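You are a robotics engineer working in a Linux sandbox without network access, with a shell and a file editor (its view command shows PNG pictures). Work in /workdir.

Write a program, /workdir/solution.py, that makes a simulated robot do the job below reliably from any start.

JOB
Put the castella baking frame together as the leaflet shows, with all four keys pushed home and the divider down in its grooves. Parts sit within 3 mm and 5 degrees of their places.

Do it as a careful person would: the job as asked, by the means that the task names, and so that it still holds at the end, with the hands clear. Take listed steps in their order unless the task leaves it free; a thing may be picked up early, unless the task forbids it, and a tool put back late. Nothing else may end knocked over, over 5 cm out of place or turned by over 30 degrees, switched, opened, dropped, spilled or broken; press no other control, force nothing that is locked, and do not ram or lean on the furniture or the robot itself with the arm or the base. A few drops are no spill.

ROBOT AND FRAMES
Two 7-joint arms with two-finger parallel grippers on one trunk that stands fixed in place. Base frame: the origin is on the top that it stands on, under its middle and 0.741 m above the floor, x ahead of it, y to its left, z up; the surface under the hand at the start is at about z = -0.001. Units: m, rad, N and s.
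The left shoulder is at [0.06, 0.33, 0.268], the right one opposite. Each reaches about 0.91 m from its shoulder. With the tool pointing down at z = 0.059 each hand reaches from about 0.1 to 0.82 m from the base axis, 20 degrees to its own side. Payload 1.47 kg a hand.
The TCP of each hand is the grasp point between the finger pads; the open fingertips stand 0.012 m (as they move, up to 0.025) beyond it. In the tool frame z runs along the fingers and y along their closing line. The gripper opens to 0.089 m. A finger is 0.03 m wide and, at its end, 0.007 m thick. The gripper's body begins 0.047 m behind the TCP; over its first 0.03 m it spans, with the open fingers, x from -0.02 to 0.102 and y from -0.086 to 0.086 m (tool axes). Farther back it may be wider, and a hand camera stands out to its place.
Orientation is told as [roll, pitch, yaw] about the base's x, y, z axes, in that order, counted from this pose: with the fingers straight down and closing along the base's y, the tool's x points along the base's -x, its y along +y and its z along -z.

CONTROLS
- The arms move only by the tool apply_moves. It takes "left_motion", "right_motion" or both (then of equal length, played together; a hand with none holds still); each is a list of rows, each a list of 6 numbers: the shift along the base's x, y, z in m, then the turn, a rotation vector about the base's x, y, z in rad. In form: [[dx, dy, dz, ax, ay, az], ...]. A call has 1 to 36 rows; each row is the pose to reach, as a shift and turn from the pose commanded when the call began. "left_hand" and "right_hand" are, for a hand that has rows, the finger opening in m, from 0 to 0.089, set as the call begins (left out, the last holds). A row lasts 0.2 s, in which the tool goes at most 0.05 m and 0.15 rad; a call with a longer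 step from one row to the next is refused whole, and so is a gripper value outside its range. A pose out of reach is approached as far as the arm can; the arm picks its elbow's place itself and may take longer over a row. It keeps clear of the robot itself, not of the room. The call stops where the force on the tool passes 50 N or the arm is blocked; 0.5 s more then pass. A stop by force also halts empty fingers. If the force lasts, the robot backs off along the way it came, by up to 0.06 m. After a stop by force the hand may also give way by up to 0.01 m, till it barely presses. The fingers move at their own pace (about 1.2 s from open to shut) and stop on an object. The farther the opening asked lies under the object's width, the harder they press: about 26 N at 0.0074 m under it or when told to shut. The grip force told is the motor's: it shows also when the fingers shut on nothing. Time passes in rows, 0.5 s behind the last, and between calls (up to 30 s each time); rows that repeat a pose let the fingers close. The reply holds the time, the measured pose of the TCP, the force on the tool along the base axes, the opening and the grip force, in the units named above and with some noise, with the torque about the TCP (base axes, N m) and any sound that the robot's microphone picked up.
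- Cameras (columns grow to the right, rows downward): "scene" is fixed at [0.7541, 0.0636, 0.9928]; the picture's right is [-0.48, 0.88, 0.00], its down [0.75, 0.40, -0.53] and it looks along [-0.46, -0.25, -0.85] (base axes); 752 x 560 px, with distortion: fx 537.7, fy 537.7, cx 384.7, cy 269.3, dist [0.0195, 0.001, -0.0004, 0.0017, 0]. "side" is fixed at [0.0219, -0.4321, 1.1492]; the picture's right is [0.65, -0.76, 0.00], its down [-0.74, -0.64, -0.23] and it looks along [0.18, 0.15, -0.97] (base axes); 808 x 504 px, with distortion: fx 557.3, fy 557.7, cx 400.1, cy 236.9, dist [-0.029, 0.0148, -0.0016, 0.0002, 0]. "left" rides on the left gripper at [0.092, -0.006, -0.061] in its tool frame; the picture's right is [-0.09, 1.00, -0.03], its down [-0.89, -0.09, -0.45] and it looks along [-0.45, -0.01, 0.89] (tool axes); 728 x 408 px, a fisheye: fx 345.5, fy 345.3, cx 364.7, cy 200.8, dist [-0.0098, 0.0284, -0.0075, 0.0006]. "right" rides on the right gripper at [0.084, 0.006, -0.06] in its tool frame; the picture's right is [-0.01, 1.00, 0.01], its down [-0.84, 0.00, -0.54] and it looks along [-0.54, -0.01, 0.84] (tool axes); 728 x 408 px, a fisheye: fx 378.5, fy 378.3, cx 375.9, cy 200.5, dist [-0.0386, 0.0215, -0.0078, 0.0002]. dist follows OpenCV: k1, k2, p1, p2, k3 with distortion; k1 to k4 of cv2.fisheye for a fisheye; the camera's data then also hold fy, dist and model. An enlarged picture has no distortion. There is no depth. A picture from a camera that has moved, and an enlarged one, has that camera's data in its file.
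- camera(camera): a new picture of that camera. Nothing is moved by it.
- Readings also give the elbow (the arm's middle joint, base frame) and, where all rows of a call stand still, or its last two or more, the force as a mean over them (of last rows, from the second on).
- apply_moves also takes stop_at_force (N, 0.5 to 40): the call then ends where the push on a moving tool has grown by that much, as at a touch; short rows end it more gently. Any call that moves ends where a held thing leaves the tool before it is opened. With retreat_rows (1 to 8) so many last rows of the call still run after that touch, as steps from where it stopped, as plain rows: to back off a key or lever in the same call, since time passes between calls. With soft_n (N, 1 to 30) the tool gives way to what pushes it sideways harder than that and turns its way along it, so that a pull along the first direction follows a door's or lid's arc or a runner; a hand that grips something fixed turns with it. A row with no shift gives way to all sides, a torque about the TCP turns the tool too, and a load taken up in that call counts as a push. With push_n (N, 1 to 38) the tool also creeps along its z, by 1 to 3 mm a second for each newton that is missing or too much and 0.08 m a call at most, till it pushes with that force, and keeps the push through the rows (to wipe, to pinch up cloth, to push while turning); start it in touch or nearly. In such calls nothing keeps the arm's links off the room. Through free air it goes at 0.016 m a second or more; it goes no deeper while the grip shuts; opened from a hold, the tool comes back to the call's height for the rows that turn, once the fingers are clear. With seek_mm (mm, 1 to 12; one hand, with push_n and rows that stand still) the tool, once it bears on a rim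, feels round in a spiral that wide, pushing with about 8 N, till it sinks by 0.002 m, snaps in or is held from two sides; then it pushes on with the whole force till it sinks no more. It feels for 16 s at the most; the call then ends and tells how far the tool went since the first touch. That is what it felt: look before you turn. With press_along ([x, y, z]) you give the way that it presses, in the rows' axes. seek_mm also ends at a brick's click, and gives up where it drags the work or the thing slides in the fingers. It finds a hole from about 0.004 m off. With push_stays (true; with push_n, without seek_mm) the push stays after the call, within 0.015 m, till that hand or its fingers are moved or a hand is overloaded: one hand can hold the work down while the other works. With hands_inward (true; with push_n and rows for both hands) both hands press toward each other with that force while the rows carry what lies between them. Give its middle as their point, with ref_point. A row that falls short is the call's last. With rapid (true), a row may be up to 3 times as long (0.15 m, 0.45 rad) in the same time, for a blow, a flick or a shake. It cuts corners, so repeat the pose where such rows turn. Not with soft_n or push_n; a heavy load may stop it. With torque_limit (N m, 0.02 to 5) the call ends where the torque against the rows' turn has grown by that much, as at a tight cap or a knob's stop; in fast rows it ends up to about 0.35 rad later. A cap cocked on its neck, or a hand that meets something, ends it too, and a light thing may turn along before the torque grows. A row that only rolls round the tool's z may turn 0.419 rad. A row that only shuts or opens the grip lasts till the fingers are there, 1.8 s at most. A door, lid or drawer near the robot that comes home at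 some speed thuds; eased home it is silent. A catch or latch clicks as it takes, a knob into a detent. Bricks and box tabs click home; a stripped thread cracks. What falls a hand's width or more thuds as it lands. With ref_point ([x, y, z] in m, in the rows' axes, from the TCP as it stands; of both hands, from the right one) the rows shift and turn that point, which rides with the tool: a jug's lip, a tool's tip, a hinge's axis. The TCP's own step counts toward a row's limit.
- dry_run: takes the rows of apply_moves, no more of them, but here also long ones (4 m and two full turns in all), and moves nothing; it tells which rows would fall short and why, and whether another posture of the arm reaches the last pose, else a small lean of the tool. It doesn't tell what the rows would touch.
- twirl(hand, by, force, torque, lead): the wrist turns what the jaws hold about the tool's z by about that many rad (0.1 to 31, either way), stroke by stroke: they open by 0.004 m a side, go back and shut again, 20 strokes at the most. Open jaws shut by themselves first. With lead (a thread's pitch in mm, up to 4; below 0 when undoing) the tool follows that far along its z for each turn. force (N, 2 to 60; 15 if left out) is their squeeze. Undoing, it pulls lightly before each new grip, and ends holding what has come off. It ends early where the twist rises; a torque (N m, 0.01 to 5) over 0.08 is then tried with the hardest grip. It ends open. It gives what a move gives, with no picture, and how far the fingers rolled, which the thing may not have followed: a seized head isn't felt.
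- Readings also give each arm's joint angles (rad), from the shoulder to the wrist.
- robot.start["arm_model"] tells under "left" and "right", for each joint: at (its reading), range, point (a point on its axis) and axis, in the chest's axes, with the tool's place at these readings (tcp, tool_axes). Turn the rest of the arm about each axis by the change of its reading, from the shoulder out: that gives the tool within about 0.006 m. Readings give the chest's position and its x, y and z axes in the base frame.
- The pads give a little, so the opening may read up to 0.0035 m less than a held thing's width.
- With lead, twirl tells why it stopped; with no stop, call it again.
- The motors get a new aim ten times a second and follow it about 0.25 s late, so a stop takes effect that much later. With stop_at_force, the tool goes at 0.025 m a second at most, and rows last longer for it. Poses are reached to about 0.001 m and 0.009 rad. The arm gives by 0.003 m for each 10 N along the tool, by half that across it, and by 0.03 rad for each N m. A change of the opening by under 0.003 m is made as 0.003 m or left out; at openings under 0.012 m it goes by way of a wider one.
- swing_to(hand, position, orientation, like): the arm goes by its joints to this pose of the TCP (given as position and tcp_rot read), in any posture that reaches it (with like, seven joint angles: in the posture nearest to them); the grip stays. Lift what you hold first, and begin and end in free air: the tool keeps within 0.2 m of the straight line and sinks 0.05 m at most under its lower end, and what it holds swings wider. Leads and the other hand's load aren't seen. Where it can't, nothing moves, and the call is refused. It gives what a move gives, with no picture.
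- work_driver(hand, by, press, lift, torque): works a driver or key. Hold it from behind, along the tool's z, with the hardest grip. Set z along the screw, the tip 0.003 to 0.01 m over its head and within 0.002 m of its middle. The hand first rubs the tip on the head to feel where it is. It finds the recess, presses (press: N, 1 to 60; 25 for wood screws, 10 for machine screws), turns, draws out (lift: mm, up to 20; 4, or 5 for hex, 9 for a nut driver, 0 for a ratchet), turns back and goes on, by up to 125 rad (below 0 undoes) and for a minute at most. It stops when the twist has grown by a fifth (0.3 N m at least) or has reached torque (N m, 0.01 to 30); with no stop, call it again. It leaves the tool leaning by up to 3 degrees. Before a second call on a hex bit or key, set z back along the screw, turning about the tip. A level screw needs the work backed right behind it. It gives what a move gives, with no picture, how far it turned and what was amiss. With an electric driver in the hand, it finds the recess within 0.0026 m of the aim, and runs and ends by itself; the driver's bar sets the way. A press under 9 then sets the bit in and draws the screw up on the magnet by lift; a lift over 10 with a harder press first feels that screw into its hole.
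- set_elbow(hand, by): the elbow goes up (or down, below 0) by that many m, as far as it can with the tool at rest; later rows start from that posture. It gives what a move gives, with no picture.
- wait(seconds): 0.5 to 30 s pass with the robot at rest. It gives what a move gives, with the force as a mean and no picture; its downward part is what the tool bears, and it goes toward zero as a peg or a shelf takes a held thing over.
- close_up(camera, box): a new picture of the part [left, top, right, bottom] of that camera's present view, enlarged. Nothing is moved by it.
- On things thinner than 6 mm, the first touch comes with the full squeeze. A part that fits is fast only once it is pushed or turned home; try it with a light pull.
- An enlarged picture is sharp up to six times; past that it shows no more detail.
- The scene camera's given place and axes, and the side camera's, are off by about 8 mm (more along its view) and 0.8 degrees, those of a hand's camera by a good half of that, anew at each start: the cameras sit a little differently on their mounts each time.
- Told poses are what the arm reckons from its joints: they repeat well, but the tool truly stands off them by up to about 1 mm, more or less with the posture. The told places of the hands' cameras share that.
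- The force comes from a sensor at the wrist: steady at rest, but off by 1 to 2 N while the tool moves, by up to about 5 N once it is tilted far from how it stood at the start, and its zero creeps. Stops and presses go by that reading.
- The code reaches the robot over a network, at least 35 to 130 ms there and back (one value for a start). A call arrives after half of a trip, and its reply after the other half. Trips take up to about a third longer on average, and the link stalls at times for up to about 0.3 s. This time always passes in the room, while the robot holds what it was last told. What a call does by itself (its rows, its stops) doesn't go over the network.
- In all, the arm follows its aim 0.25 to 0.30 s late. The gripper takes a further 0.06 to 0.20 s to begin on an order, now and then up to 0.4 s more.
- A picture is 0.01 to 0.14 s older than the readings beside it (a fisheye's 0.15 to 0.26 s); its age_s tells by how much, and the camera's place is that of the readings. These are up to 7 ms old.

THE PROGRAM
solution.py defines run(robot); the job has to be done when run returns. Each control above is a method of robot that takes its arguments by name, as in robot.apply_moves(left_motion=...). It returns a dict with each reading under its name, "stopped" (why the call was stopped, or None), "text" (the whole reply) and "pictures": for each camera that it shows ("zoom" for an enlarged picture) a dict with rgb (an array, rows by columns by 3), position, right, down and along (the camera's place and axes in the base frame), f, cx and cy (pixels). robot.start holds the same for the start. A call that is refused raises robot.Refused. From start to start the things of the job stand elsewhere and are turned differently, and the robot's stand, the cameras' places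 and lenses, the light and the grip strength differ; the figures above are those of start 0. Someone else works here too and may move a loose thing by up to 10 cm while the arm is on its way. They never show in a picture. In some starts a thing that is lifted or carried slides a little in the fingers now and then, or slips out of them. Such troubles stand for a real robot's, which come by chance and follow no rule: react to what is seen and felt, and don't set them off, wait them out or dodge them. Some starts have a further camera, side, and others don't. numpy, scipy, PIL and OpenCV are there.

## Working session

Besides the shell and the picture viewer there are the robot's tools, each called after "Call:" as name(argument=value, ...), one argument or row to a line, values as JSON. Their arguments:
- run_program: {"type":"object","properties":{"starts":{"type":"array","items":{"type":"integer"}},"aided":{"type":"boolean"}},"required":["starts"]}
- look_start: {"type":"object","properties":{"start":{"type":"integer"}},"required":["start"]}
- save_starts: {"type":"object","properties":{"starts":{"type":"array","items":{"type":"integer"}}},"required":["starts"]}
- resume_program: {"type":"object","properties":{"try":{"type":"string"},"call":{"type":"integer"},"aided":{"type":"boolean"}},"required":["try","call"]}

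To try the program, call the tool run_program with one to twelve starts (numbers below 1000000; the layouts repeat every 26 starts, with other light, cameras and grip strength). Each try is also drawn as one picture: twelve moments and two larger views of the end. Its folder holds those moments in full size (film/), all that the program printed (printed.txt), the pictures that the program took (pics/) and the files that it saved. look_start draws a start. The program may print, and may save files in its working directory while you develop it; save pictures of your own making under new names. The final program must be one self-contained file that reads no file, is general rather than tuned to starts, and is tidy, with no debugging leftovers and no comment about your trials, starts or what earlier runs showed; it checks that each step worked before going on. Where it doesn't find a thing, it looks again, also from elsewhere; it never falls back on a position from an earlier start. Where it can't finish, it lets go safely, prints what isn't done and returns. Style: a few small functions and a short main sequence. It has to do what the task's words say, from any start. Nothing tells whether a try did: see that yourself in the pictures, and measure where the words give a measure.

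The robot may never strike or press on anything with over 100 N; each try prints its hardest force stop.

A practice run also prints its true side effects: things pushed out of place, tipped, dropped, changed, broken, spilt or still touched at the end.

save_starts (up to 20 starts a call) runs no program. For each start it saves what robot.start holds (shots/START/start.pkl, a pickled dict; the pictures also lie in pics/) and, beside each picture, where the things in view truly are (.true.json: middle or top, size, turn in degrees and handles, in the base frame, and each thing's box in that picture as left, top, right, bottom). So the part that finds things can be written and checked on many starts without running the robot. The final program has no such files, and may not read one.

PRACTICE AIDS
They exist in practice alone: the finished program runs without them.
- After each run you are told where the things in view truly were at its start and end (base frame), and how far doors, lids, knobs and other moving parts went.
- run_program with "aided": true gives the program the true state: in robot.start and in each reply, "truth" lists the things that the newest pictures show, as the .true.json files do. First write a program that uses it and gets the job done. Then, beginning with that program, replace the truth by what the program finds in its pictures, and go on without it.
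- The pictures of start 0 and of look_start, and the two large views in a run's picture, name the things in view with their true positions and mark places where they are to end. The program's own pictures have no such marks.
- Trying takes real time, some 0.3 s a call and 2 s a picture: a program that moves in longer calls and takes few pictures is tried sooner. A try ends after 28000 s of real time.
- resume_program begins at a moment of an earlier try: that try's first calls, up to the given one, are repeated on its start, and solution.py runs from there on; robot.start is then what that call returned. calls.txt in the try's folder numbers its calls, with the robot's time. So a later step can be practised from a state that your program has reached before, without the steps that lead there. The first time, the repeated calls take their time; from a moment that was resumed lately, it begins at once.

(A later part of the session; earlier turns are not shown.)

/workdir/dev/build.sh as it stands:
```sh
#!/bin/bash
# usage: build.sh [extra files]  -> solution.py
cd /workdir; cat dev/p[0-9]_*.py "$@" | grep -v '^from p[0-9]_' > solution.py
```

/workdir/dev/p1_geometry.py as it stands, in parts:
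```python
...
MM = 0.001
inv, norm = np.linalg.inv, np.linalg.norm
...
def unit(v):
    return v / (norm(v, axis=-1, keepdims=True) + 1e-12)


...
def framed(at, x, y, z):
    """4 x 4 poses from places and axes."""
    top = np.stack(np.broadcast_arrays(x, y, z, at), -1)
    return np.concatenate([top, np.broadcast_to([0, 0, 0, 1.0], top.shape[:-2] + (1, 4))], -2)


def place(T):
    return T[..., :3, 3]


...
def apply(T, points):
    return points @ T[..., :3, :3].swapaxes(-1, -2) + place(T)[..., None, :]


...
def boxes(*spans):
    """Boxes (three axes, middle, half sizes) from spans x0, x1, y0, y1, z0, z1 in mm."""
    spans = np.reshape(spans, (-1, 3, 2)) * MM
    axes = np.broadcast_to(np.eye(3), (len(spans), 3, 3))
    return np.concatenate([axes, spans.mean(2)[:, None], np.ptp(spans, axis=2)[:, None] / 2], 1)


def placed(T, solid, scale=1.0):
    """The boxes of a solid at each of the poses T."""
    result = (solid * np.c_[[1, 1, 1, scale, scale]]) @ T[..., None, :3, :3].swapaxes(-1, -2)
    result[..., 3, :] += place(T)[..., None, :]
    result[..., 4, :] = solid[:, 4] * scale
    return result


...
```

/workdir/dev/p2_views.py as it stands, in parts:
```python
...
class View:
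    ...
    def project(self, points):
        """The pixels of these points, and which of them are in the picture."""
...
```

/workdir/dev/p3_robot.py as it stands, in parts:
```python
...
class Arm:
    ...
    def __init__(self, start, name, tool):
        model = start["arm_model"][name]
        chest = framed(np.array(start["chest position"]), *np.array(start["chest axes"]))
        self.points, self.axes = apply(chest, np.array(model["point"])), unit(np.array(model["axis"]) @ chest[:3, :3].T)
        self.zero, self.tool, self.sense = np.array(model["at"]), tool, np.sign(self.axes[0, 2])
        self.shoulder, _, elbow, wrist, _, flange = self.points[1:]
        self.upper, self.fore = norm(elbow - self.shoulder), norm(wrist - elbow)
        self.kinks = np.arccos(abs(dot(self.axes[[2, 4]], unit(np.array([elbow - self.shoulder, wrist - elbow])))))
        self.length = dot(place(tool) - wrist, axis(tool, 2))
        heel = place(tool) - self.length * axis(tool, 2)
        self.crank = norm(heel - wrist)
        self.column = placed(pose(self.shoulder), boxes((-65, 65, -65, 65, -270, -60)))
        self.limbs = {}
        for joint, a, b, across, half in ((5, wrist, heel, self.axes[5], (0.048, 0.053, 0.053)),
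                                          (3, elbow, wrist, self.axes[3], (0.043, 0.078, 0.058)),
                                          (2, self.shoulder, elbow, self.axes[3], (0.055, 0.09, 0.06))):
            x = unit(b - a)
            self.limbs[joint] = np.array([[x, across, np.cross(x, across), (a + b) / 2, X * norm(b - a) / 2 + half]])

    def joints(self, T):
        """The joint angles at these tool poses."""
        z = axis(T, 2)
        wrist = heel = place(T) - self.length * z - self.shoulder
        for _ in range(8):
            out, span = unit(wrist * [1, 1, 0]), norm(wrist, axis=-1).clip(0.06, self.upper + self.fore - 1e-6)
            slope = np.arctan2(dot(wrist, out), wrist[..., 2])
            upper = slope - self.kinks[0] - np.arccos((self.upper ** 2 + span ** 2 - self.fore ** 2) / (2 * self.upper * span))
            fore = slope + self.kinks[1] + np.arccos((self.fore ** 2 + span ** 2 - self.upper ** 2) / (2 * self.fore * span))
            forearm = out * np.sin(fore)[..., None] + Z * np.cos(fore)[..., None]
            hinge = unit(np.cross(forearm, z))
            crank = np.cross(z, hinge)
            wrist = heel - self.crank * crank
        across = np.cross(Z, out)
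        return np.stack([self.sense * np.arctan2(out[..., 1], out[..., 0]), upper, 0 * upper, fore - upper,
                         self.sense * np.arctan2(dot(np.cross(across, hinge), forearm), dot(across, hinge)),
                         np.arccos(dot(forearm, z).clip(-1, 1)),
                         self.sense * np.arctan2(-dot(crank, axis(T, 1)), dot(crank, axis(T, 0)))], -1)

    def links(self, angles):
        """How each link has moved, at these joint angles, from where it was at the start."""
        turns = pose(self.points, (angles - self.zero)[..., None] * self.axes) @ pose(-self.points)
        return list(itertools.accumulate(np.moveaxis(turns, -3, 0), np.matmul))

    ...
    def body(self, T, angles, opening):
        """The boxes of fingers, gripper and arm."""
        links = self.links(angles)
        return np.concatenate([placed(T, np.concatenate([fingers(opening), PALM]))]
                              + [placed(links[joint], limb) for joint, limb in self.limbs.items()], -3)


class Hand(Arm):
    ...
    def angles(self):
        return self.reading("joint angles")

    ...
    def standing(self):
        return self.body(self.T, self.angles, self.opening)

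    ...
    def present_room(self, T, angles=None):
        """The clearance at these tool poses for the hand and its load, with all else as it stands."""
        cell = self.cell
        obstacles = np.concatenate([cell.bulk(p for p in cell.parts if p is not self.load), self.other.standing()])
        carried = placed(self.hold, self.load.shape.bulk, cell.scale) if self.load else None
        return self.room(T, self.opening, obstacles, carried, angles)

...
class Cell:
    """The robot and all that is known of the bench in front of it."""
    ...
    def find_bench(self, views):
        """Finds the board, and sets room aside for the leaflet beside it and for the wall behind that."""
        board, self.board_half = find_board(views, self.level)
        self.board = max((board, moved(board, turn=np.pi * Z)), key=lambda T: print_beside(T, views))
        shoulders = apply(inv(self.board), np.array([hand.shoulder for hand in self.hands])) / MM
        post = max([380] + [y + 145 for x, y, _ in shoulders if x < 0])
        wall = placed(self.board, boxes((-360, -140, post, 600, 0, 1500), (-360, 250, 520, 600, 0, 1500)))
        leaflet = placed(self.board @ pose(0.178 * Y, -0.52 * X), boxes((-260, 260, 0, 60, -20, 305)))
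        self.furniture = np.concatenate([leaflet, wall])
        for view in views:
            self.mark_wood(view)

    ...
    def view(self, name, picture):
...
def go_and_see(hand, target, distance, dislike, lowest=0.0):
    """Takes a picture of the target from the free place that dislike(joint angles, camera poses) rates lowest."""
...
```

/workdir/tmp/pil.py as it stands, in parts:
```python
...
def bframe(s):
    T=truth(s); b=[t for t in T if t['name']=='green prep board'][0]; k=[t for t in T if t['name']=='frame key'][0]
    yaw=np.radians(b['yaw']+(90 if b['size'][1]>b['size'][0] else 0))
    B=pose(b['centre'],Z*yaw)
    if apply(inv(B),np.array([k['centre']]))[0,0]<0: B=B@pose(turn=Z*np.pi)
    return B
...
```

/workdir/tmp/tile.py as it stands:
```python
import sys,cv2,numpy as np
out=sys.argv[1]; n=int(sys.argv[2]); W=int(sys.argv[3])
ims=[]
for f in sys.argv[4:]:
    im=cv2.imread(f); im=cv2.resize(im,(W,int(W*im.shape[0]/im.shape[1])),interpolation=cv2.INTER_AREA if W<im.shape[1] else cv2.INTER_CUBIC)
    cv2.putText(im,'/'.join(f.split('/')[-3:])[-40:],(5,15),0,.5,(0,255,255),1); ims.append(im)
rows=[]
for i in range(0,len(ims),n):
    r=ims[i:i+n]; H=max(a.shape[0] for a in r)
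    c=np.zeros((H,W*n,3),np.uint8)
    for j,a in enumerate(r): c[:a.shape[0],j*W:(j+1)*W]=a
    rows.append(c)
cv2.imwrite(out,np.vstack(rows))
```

```bash
cd /workdir; head -20 runs/011_start6/calls.txt | tr '\n' ';'
```

```text
1 2.4 s swing_to;2 4.9 s swing_to;3 7.3 s swing_to;4 7.3 s camera;5 8.6 s swing_to;
```

```bash
cd /workdir; ls runs/011_start6/film; cat > tmp/t2.py <<'E'
import sys,pickle; sys.path[:0]=['dev','tmp']
from pil import *
class R: pass
r=R(); r.start,log,tr=pickle.load(open('runs/011_start6/log.pkl','rb')); cell=Cell(r)
V=[cell.view(n,p) for n,p in r.start['pictures'].items()]; cell.find_bench(V)
B=bframe(6); print((inv(B)@cell.board).round(3),cell.board_half)
cell.reply=log[0][2]; h=cell.hands[0]; h.aim=h.T
def tv(T):
    q=h.joints(T); print(place(T),q.round(2),h.present_room(T)); b=h.body(T,q,.088)
    el=apply(h.links(q)[3],h.points[3:4]); print('elbow',el,apply(inv(B),el),apply(inv(cell.board),el)); sys.exit()
h.travel=tv
T=apply(cell.board,np.linspace(-.36,.36,5)[:,None]*X+Z*.04)
print(h.angles)
go_and_see(h,T[1],.34,lambda a,e:abs(a[:,6]-np.sign(h.angles[6])*1.2)+1.5*abs(np.arccos(-e[:,2,2].clip(-1,1))-.7),.28)
E
python tmp/t2.py; python tmp/tile.py tmp/a.jpg 2 700 $(ls runs/011_start6/film/* | tail -4)
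```

```text
00_0s.png
01_0s.png
02_0s.png
03_7s.png
04_7s.png
05_7s.png
06_7s.png
07_7s.png
08_7s.png
09_9s.png
10_9s.png
11_9s.png
[[ 1.    -0.017  0.     0.001]
 [ 0.017  1.     0.    -0.006]
 [ 0.     0.     1.     0.007]
 [ 0.     0.     0.     1.   ]] [0.42087302 0.17787118]
[-0.485 -0.237  0.016  2.121  0.133  1.995  1.222]
[0.43107828 0.4538458  0.30747935] [-0.46  0.17  0.    1.62  0.22  1.91  0.93] 0.024099708183717095
elbow [[0.15028177 0.37520031 0.54787162]] [[-0.24593497  0.27109013  0.54887162]] [[-0.24157822  0.28140534  0.54187162]]
```

View /workdir/tmp/a.jpg

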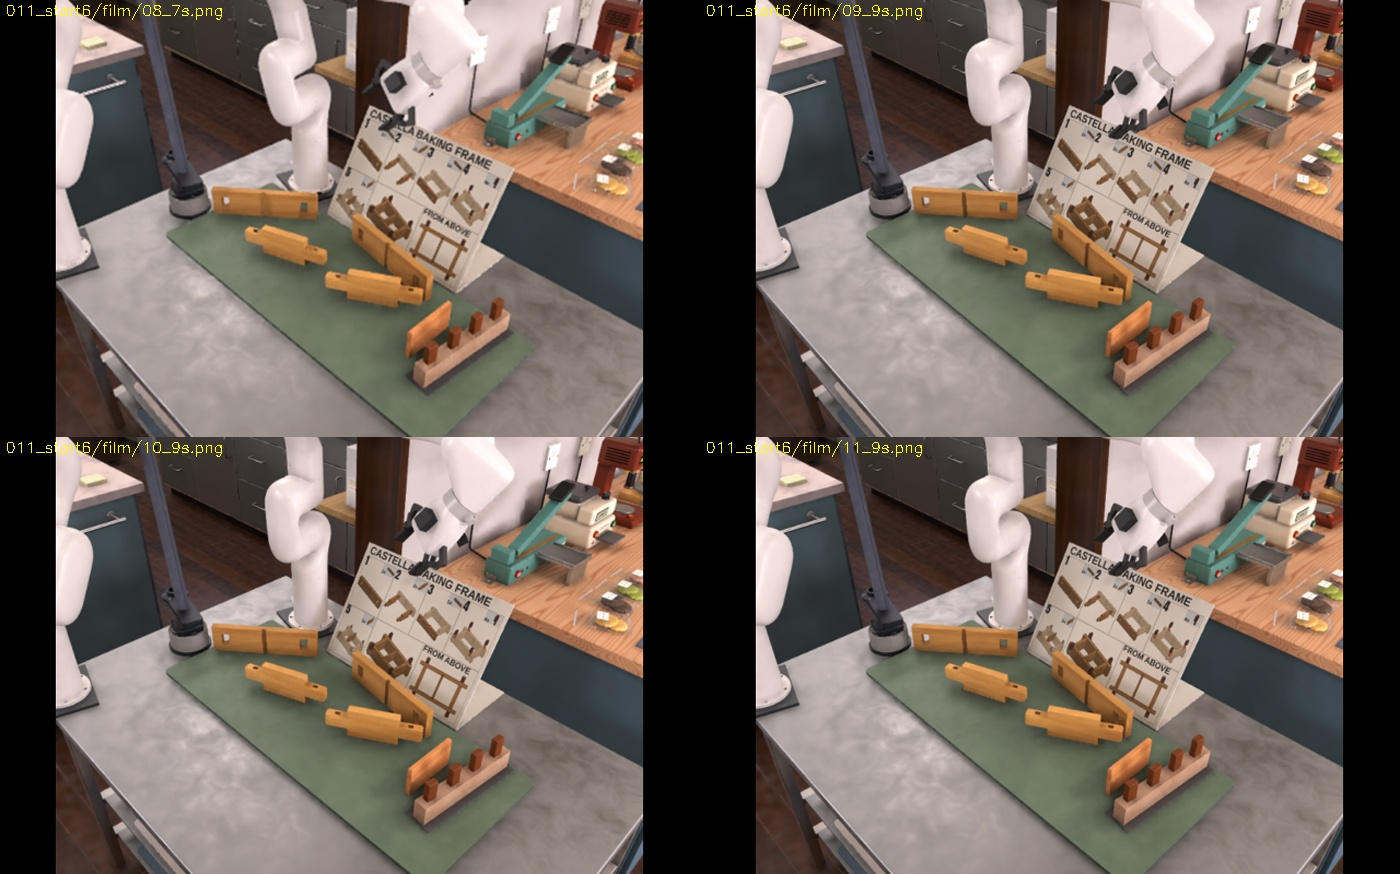

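```bash
cd /workdir; cat > tmp/draw.py <<'E'
import sys,pickle; sys.path[:0]=['dev','tmp']
from p3_robot import *
class R: pass
C=np.array(list(itertools.product((-1,1),repeat=3)))
def draw_boxes(im,v,B,col,k=1):
    for b in B:
        P=b[3]+(C*b[4])@b[:3]
        for i,j in itertools.combinations(range(8),2):
            if abs(C[i]-C[j]).sum()==2:
                q,ok=v.project(np.linspace(P[i],P[j],12))
                if ok.sum()>1: cv2.polylines(im,[((q[ok]+.5)*k-.5).round().astype(np.int32)],False,col,1,cv2.LINE_AA)
if __name__=='__main__':
  for n,(s,c) in enumerate(((7,'side'),(11,'side'),(6,'side'),(0,'side'))):
    r=R(); r.start=pickle.load(open(f'shots/{s}/start.pkl','rb')); cell=Cell(r); v=cell.view(c,r.start['pictures'][c]); im=v.lens['rgb'][...,::-1].copy()
    for h in cell.hands:
        for b,col in zip(h.standing()[-3:],((0,0,255),(0,160,0),(255,0,0))): draw_boxes(im,v,[b],col)
    cv2.imwrite(f'tmp/w{n}.png',im)
E
python tmp/draw.py; python tmp/tile.py tmp/a.jpg 2 800 tmp/w[0-3].png
```

```text
(no output)
```

View /workdir/tmp/a.jpg

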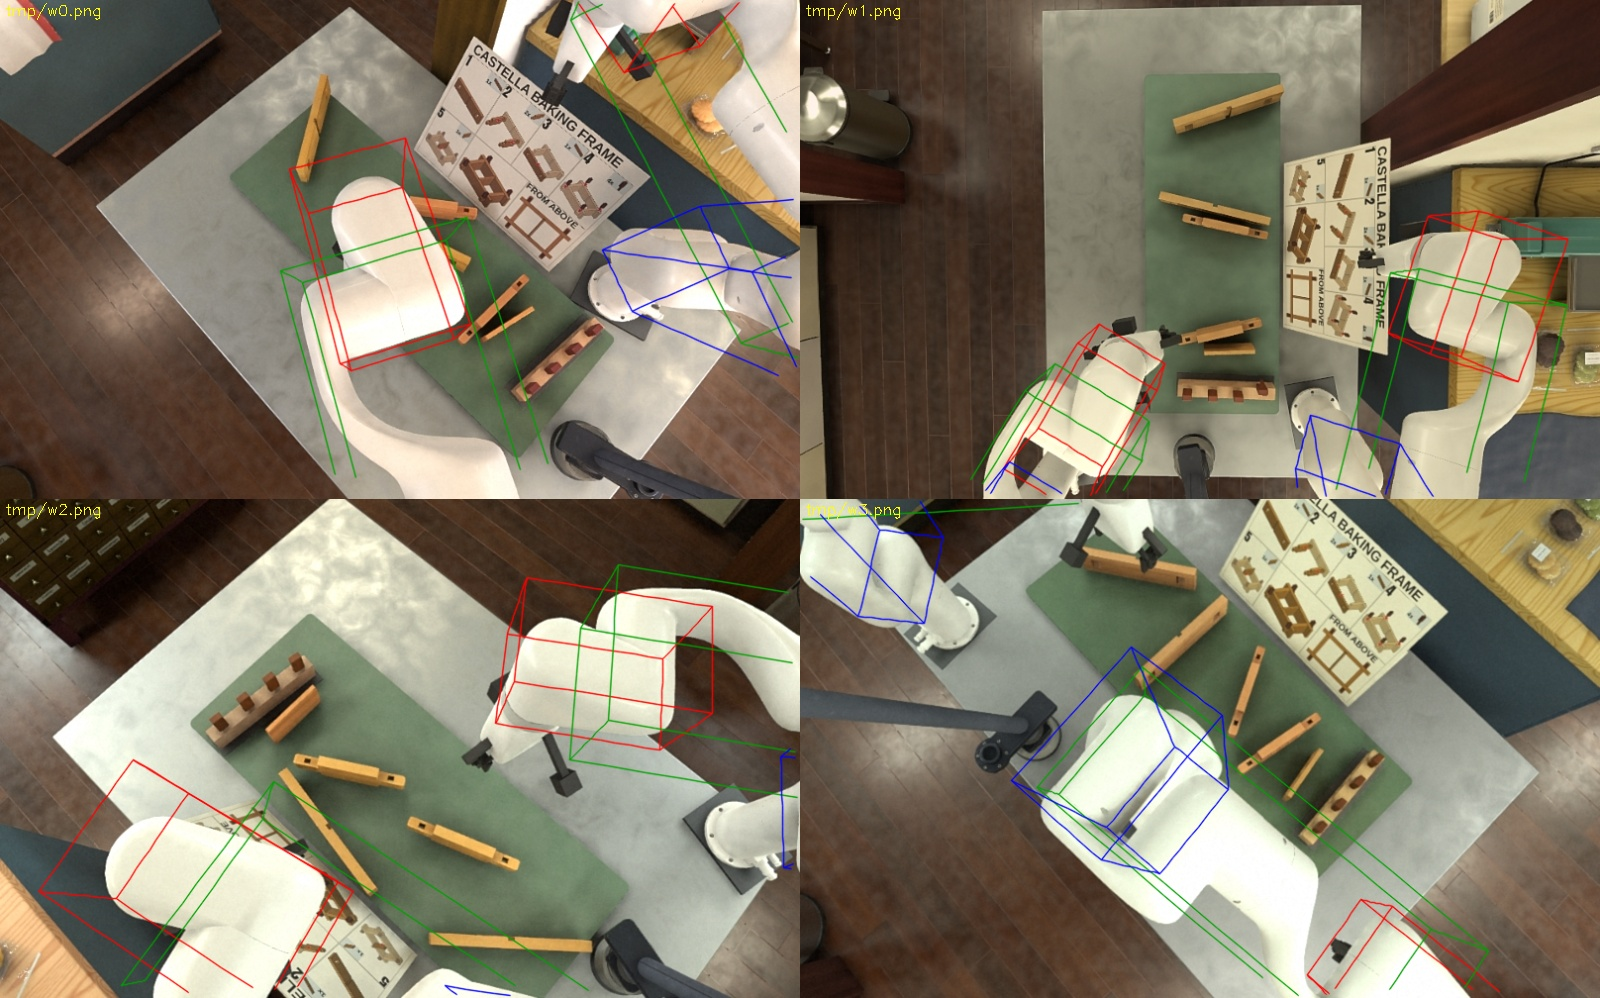

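```bash
cd /workdir; cat > dev/x5.py <<'E'
def run(robot):
    print({k:v for k,v in robot.start.items() if k.startswith('left') or k=='stopped'}, 'arm_model' in robot.start, list(robot.start.get('pictures',{})))
    robot.camera(camera='side'); robot.camera(camera='scene')
    robot.swing_to(hand='right',position=[0.45,-0.15,0.5],orientation=[1.3,0,0.3]); robot.camera(camera='right')
E
dev/build.sh dev/x5.py
```

```text
(no output)
```

Call:
resume_program(
  try="runs/011_start6",
  call=5,
)

```text
start 6: the program ran to its end; ended at 16 s after 4 calls; force stops 0; side effects: none; picture: runs/012_start6/film.png
truly, at the start (base frame, m): long frame side middle [0.474, 0.322, 0.04], turned -174.0 degrees; short frame end middle [0.55, 0.232, 0.04], turned 135.0 degrees; long frame side middle [0.144, 0.157, 0.04], turned -125.0 degrees; loaf divider middle [0.706, 0.264, 0.04], turned 15.0 degrees; frame key middle [0.752, 0.39, 0.055], turned -171.0 degrees; frame key middle [0.762, 0.33, 0.055], turned -171.0 degrees; short frame end middle [0.326, 0.129, 0.04], turned 125.0 degrees; frame key middle [0.772, 0.269, 0.055], turned -171.0 degrees; frame key middle [0.781, 0.209, 0.055], turned -176.0 degrees; leaflet middle [0.385, 0.448, 0.125], turned 15.0 degrees; green prep board middle [0.458, 0.177, -0.001], turned 15.0 degrees
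truly, at the end (base frame, m): long frame side middle [0.474, 0.322, 0.04], turned -174.0 degrees; short frame end middle [0.55, 0.232, 0.04], turned 135.0 degrees; long frame side middle [0.144, 0.157, 0.04], turned -125.0 degrees; loaf divider middle [0.706, 0.264, 0.04], turned 15.0 degrees; frame key middle [0.752, 0.39, 0.055], turned -171.0 degrees; frame key middle [0.762, 0.33, 0.055], turned -171.0 degrees; short frame end middle [0.326, 0.129, 0.04], turned 125.0 degrees; frame key middle [0.772, 0.269, 0.055], turned -171.0 degrees; frame key middle [0.781, 0.209, 0.055], turned -176.0 degrees; leaflet middle [0.385, 0.448, 0.125], turned 15.0 degrees; green prep board middle [0.458, 0.177, -0.001], turned 15.0 degrees
{'stopped': 'stopped (left hand): the arm was blocked (forearm on something outside); the commanded pose is now the measured one', 'left_position': [0.36, 0.4277, 0.3124], 'left_tcp_rot': [-0.503, -0.447, -1.508], 'left_ft_force': [-1.1, 0.4, -1.0], 'left_wrist_torque': [-0.13, -0.04, 0.07], 'left_grip_width': 0.089, 'left_gripper_force': 0.0, 'left_joint angles': [-0.466, -0.023, 0.005, 1.845, 0.178, 1.955, 1.068], 'left_elbow': [0.1008, 0.3499, 0.5621]} True []
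```

```bash
cd /workdir; ls runs/012*/pics; python tmp/tile.py tmp/a.jpg 2 760 runs/012*/pics/*side.png runs/012*/pics/*right.png
```

```text
007_side.json
007_side.png
008_scene.json
008_scene.png
011_right.json
011_right.png
```

View /workdir/tmp/a.jpg

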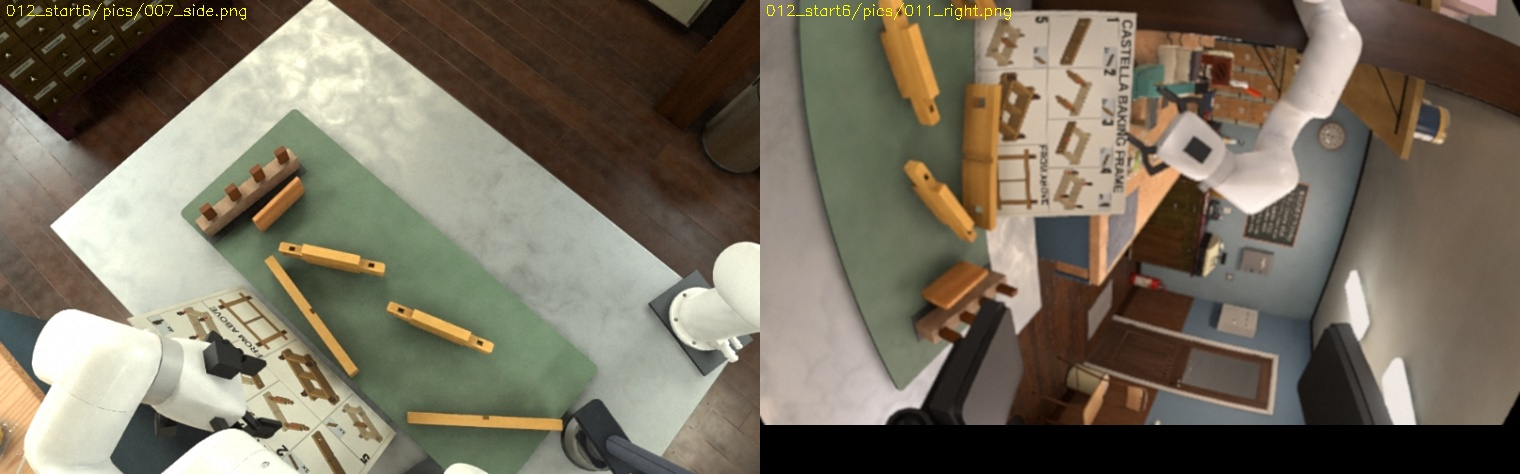

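```bash
cd /workdir; python - <<'E'
p='/workdir/dev/p3_robot.py'; s=open(p).read()
a=s.index('        self.limbs = {}'); b=s.index('    def joints(self, T):')
s=s[:a]+'''        self.limbs = {}
        for joint, a, b, hinge, inner, outer, thick in ((5, wrist, heel, 5, 52, 52, 50), (3, elbow, wrist, 3, 58, 108, 55),
                                                        (2, self.shoulder, elbow, 3, 102, 60, 58)):
            x, y = unit(b - a), -self.sense * self.axes[hinge]
            limb = boxes((-thick, norm(b - a) / MM + 45, -inner, outer, -thick, thick))
            self.limbs[joint] = placed(framed(a, x, y, np.cross(x, y)), limb)

'''+s[b:]
s=s.replace("post = max([380] + [y + 145 for","post = max([370] + [y + 115 for")
open(p,'w').write(s)
E
dev/build.sh dev/x4.py; python tmp/draw.py;  python tmp/tile.py tmp/a.jpg 4 450 tmp/w[0-3].png
```

```text
(no output)
```

View /workdir/tmp/a.jpg

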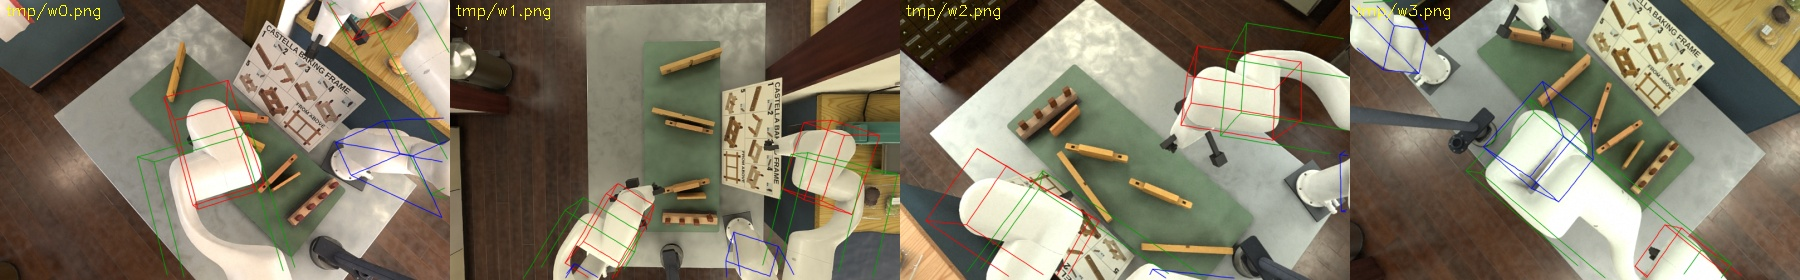

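Call:
run_program(
  starts=[6,3,7,13,23,9],
  aided=true,
)

```text
start 6: the program ran to its end; ended at 93 s after 34 calls; force stops 0; side effects: none; picture: runs/013_start6/film.png
truly, at the start (base frame, m): long frame side middle [0.474, 0.322, 0.04], turned -174.0 degrees; short frame end middle [0.55, 0.232, 0.04], turned 135.0 degrees; long frame side middle [0.144, 0.157, 0.04], turned -125.0 degrees; loaf divider middle [0.706, 0.264, 0.04], turned 15.0 degrees; frame key middle [0.752, 0.39, 0.055], turned -171.0 degrees; frame key middle [0.762, 0.33, 0.055], turned -171.0 degrees; short frame end middle [0.326, 0.129, 0.04], turned 125.0 degrees; frame key middle [0.772, 0.269, 0.055], turned -171.0 degrees; frame key middle [0.781, 0.209, 0.055], turned -176.0 degrees; leaflet middle [0.385, 0.448, 0.125], turned 15.0 degrees; green prep board middle [0.458, 0.177, -0.001], turned 15.0 degrees
truly, at the end (base frame, m): long frame side middle [0.474, 0.322, 0.04], turned -174.0 degrees; short frame end middle [0.55, 0.232, 0.04], turned 135.0 degrees; long frame side middle [0.144, 0.157, 0.04], turned -125.0 degrees; loaf divider middle [0.706, 0.264, 0.04], turned 15.0 degrees; frame key middle [0.752, 0.39, 0.055], turned -171.0 degrees; frame key middle [0.762, 0.33, 0.055], turned -171.0 degrees; short frame end middle [0.326, 0.129, 0.04], turned 125.0 degrees; frame key middle [0.772, 0.269, 0.055], turned -171.0 degrees; frame key middle [0.781, 0.209, 0.055], turned -176.0 degrees; leaflet middle [0.385, 0.448, 0.125], turned 15.0 degrees; green prep board middle [0.458, 0.177, -0.001], turned 15.0 degrees
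r0.02 r0.03 r0.00 r0.00 r0.03 r0.01 r0.06 r0.11 r0.11 140.58086442947388 42.476804617

start 3: the program ran to its end; ended at 75 s after 51 calls; force stops 0; side effects: none; picture: runs/013_start3/film.png
truly, at the start (base frame, m): long frame side middle [0.354, 0.206, 0.04], turned -2.0 degrees; short frame end middle [0.473, 0.001, 0.04], turned 10.0 degrees; long frame side middle [0.288, 0.578, 0.04], turned -133.0 degrees; loaf divider middle [0.362, -0.101, 0.04], turned -62.0 degrees; frame key middle [0.489, -0.167, 0.054], turned 93.0 degrees; frame key middle [0.43, -0.17, 0.054], turned 93.0 degrees; short frame end middle [0.31, 0.389, 0.04], turned 108.0 degrees; frame key middle [0.371, -0.173, 0.054], turned 93.0 degrees; frame key middle [0.313, -0.176, 0.054], turned 93.0 degrees; green prep board middle [0.324, 0.17, 0.0], turned -84.0 degrees; leaflet middle [0.602, 0.201, 0.127], turned -84.0 degrees; key holder middle [0.404, -0.171, 0.029], turned 93.0 degrees
truly, at the end (base frame, m): long frame side middle [0.354, 0.206, 0.04], turned -2.0 degrees; short frame end middle [0.473, 0.001, 0.04], turned 10.0 degrees; long frame side middle [0.288, 0.578, 0.04], turned -133.0 degrees; loaf divider middle [0.362, -0.101, 0.04], turned -62.0 degrees; frame key middle [0.489, -0.167, 0.054], turned 93.0 degrees; frame key middle [0.43, -0.17, 0.054], turned 93.0 degrees; short frame end middle [0.31, 0.389, 0.04], turned 108.0 degrees; frame key middle [0.371, -0.173, 0.054], turned 93.0 degrees; frame key middle [0.313, -0.176, 0.054], turned 93.0 degrees
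l0.00 l0.01 l0.02 l0.03 l0.06 r0.05 r0.02 r0.01 r0.03 r0.03 l0.04 l0.01 l0.07 l0.00 r0.01 r0.03 r0.02 r0.04 98.72654700279236 3.855860045

start 7: the program ran to its end; ended at 74 s after 51 calls; force stops 0; side effects: none; picture: runs/013_start7/film.png
truly, at the start (base frame, m): long frame side middle [0.491, -0.199, 0.036], turned 3.0 degrees; short frame end middle [0.276, -0.152, 0.036], turned -16.0 degrees; long frame side middle [0.83, -0.316, 0.036], turned 111.0 degrees; loaf divider middle [0.238, -0.137, 0.036], turned 152.0 degrees; frame key middle [0.09, -0.207, 0.05], turned -20.0 degrees; frame key middle [0.109, -0.154, 0.05], turned -20.0 degrees; short frame end middle [0.493, -0.282, 0.036], turned -67.0 degrees; frame key middle [0.128, -0.1, 0.05], turned -20.0 degrees; frame key middle [0.147, -0.047, 0.05], turned -20.0 degrees; leaflet middle [0.383, -0.445, 0.124], turned 165.0 degrees; green prep board middle [0.486, -0.177, -0.003], turned 167.0 degrees; bag sealer power button middle [0.289, -0.832, 0.131], slid to -0.0 (shut 0.0, open 0.004)
truly, at the end (base frame, m): long frame side middle [0.491, -0.199, 0.036], turned 3.0 degrees; short frame end middle [0.276, -0.152, 0.036], turned -16.0 degrees; long frame side middle [0.83, -0.316, 0.036], turned 111.0 degrees; loaf divider middle [0.238, -0.137, 0.036], turned 152.0 degrees; frame key middle [0.09, -0.207, 0.05], turned -20.0 degrees; frame key middle [0.109, -0.154, 0.05], turned -20.0 degrees; short frame end middle [0.493, -0.282, 0.036], turned -67.0 degrees; frame key middle [0.128, -0.1, 0.05], turned -20.0 degrees; frame key middle [0.147, -0.047, 0.05], turned -20.0 degrees; leaflet middle [0.383, -0.445, 0.124], turned 165.0 degrees; bag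 sealer power button middle [0.289, -0.832, 0.131], slid to -0.0 (shut 0.0, open 0.004); open biscuit bag middle [0.059, -0.735, 0.111], turned -122.0 degrees; bag sealer arm middle [0.282, -0.968, 0.25], turned to -0.0 degrees (shut 0.0, open 24.0)
truly, parts that move: bag sealer power button slides from 0 (shut) to 4 (open) mm: -0 at the start, -0 to -0 on the way, -0 at the end; bag sealer arm turns from 0 (shut) to 24 (open) degrees: -0 at the start, -0 to -0 on the way, -0 at the end
l0.03 l0.01 l0.01 l0.05 l0.03 r0.01 r0.01 r0.01 r0.04 r0.01 l0.01 l0.03 l0.10 l0.07 r0.00 r0.00 r0.03 r0.02 99.2155864238739 3.91112735

start 13: the program ran to its end; ended at 82 s after 55 calls; force stops 0; side effects: none; picture: runs/013_start13/film.png
truly, at the start (base frame, m): long frame side middle [0.53, 0.0, 0.042], turned 21.0 degrees; short frame end middle [0.464, 0.053, 0.042], turned -75.0 degrees; long frame side middle [0.81, 0.143, 0.042], turned 113.0 degrees; loaf divider middle [0.287, -0.04, 0.042], turned 177.0 degrees; frame key middle [0.186, -0.152, 0.057], turned 4.0 degrees; frame key middle [0.182, -0.088, 0.057], turned 4.0 degrees; short frame end middle [0.686, -0.032, 0.042], turned -89.0 degrees; frame key middle [0.177, -0.024, 0.057], turned 4.0 degrees; frame key middle [0.172, 0.04, 0.057], turned 4.0 degrees; leaflet middle [0.589, -0.209, 0.125], turned -166.0 degrees; key holder middle [0.179, -0.06, 0.03], turned 4.0 degrees; green prep board middle [0.521, 0.062, -0.001], turned -166.0 degrees
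truly, at the end (base frame, m): long frame side middle [0.53, 0.0, 0.042], turned 21.0 degrees; short frame end middle [0.464, 0.053, 0.042], turned -75.0 degrees; long frame side middle [0.81, 0.143, 0.042], turned 113.0 degrees; loaf divider middle [0.287, -0.04, 0.042], turned 177.0 degrees; frame key middle [0.186, -0.152, 0.057], turned 4.0 degrees; frame key middle [0.182, -0.088, 0.057], turned 4.0 degrees; short frame end middle [0.686, -0.032, 0.042], turned -89.0 degrees; frame key middle [0.177, -0.024, 0.057], turned 4.0 degrees; frame key middle [0.172, 0.04, 0.057], turned 4.0 degrees; open biscuit bag middle [0.403, -0.659, 0.114], turned -56.0 degrees; wrapping cloth middle [0.229, -0.802, 0.103], its own corners [[0.084, -0.68, 0.103], [0.155, -0.968, 0.103], [0.364, -0.923, 0.103], [0.293, -0.635, 0.103]], 100% lying open; open biscuit bag middle [0.479, -0.738, 0.114], turned -74.0 degrees
truly, parts that move: bag sealer power button slides from 0 (shut) to 4 (open) mm: -0 at the start, -0 to -0 on the way, -0 at the end
l0.01 l0.03 l0.01 l0.11 l0.33 r0.01 r0.06 r0.04 r0.18 r0.29 l0.01 l0.01 l0.11 l0.02 r0.01 r0.02 r0.06 r0.14 104.23285579681396 4.308803408

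start 23: the program ran to its end; ended at 80 s after 52 calls; force stops 0; side effects: none; picture: runs/013_start23/film.png
truly, at the start (base frame, m): long frame side middle [0.395, -0.069, 0.043], turned -134.0 degrees; short frame end middle [0.416, -0.287, 0.043], turned -81.0 degrees; long frame side middle [0.369, 0.333, 0.043], turned 141.0 degrees; loaf divider middle [0.445, -0.322, 0.043], turned -80.0 degrees; frame key middle [0.555, -0.372, 0.058], turned 102.0 degrees; frame key middle [0.492, -0.388, 0.058], turned 104.0 degrees; short frame end middle [0.395, 0.178, 0.043], turned 47.0 degrees; frame key middle [0.429, -0.403, 0.058], turned 104.0 degrees; frame key middle [0.366, -0.419, 0.058], turned 104.0 degrees; green prep board middle [0.376, -0.054, -0.001], turned -80.0 degrees; leaflet middle [0.651, -0.003, 0.126], turned -80.0 degrees; key holder middle [0.464, -0.395, 0.031], turned 104.0 degrees
truly, at the end (base frame, m): long frame side middle [0.395, -0.069, 0.043], turned -134.0 degrees; short frame end middle [0.416, -0.287, 0.043], turned -81.0 degrees; long frame side middle [0.369, 0.333, 0.043], turned 141.0 degrees; loaf divider middle [0.445, -0.322, 0.043], turned -80.0 degrees; frame key middle [0.555, -0.372, 0.058], turned 102.0 degrees; frame key middle [0.492, -0.388, 0.058], turned 104.0 degrees; short frame end middle [0.395, 0.178, 0.043], turned 47.0 degrees; frame key middle [0.429, -0.403, 0.058], turned 104.0 degrees; frame key middle [0.366, -0.419, 0.058], turned 104.0 degrees
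l0.04 l0.04 l0.02 l0.04 l0.00 r0.05 r0.06 r0.03 r0.01 r0.02 l0.00 l0.02 l0.13 l0.04 r0.01 r0.07 r0.05 r0.02 100.51058721542358 3.805575224

start 9: the program ran to its end; ended at 83 s after 53 calls; force stops 0; side effects: none; picture: runs/013_start9/film.png
truly, at the start (base frame, m): long frame side middle [0.478, 0.069, 0.045], turned 50.0 degrees; short frame end middle [0.35, -0.002, 0.045], turned -6.0 degrees; long frame side middle [0.886, 0.057, 0.045], turned 21.0 degrees; loaf divider middle [0.276, -0.027, 0.045], turned 14.0 degrees; frame key middle [0.193, -0.123, 0.06], turned 40.0 degrees; frame key middle [0.188, -0.078, 0.06], turned 33.0 degrees; short frame end middle [0.694, 0.106, 0.045], turned 3.0 degrees; frame key middle [0.156, -0.028, 0.06], turned 33.0 degrees; frame key middle [0.124, 0.021, 0.06], turned 33.0 degrees; leaflet middle [0.582, -0.197, 0.132], turned -166.0 degrees; green prep board middle [0.51, 0.074, 0.005], turned -166.0 degrees; key holder middle [0.174, -0.056, 0.035], turned 33.0 degrees
truly, at the end (base frame, m): long frame side middle [0.478, 0.069, 0.045], turned 50.0 degrees; short frame end middle [0.35, -0.002, 0.045], turned -6.0 degrees; long frame side middle [0.886, 0.057, 0.045], turned 21.0 degrees; loaf divider middle [0.276, -0.027, 0.045], turned 14.0 degrees; frame key middle [0.193, -0.123, 0.06], turned 40.0 degrees; frame key middle [0.188, -0.078, 0.06], turned 33.0 degrees; short frame end middle [0.694, 0.106, 0.045], turned 3.0 degrees; frame key middle [0.156, -0.028, 0.06], turned 33.0 degrees; frame key middle [0.124, 0.021, 0.06], turned 33.0 degrees; open biscuit bag middle [0.446, -0.615, 0.12], turned -60.0 degrees; wrapping cloth middle [0.218, -0.788, 0.11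], its own corners [[0.074, -0.664, 0.11], [0.143, -0.953, 0.11], [0.352, -0.91, 0.11], [0.284, -0.621, 0.11]], 100% lying open; open biscuit bag middle [0.45, -0.729, 0.12], turned -76.0 degrees
truly, parts that move: bag sealer power button slides from 0 (shut) to 4 (open) mm: -0 at the start, -0 to -0 on the way, -0 at the end
l0.01 l0.02 l0.03 l0.03 l0.06 r0.05 r0.02 r0.03 r0.03 r0.05 l0.03 l0.12 l0.00 l0.03 r0.02 r0.06 r0.05 r0.03 107.00977754592896 4.430783714
```

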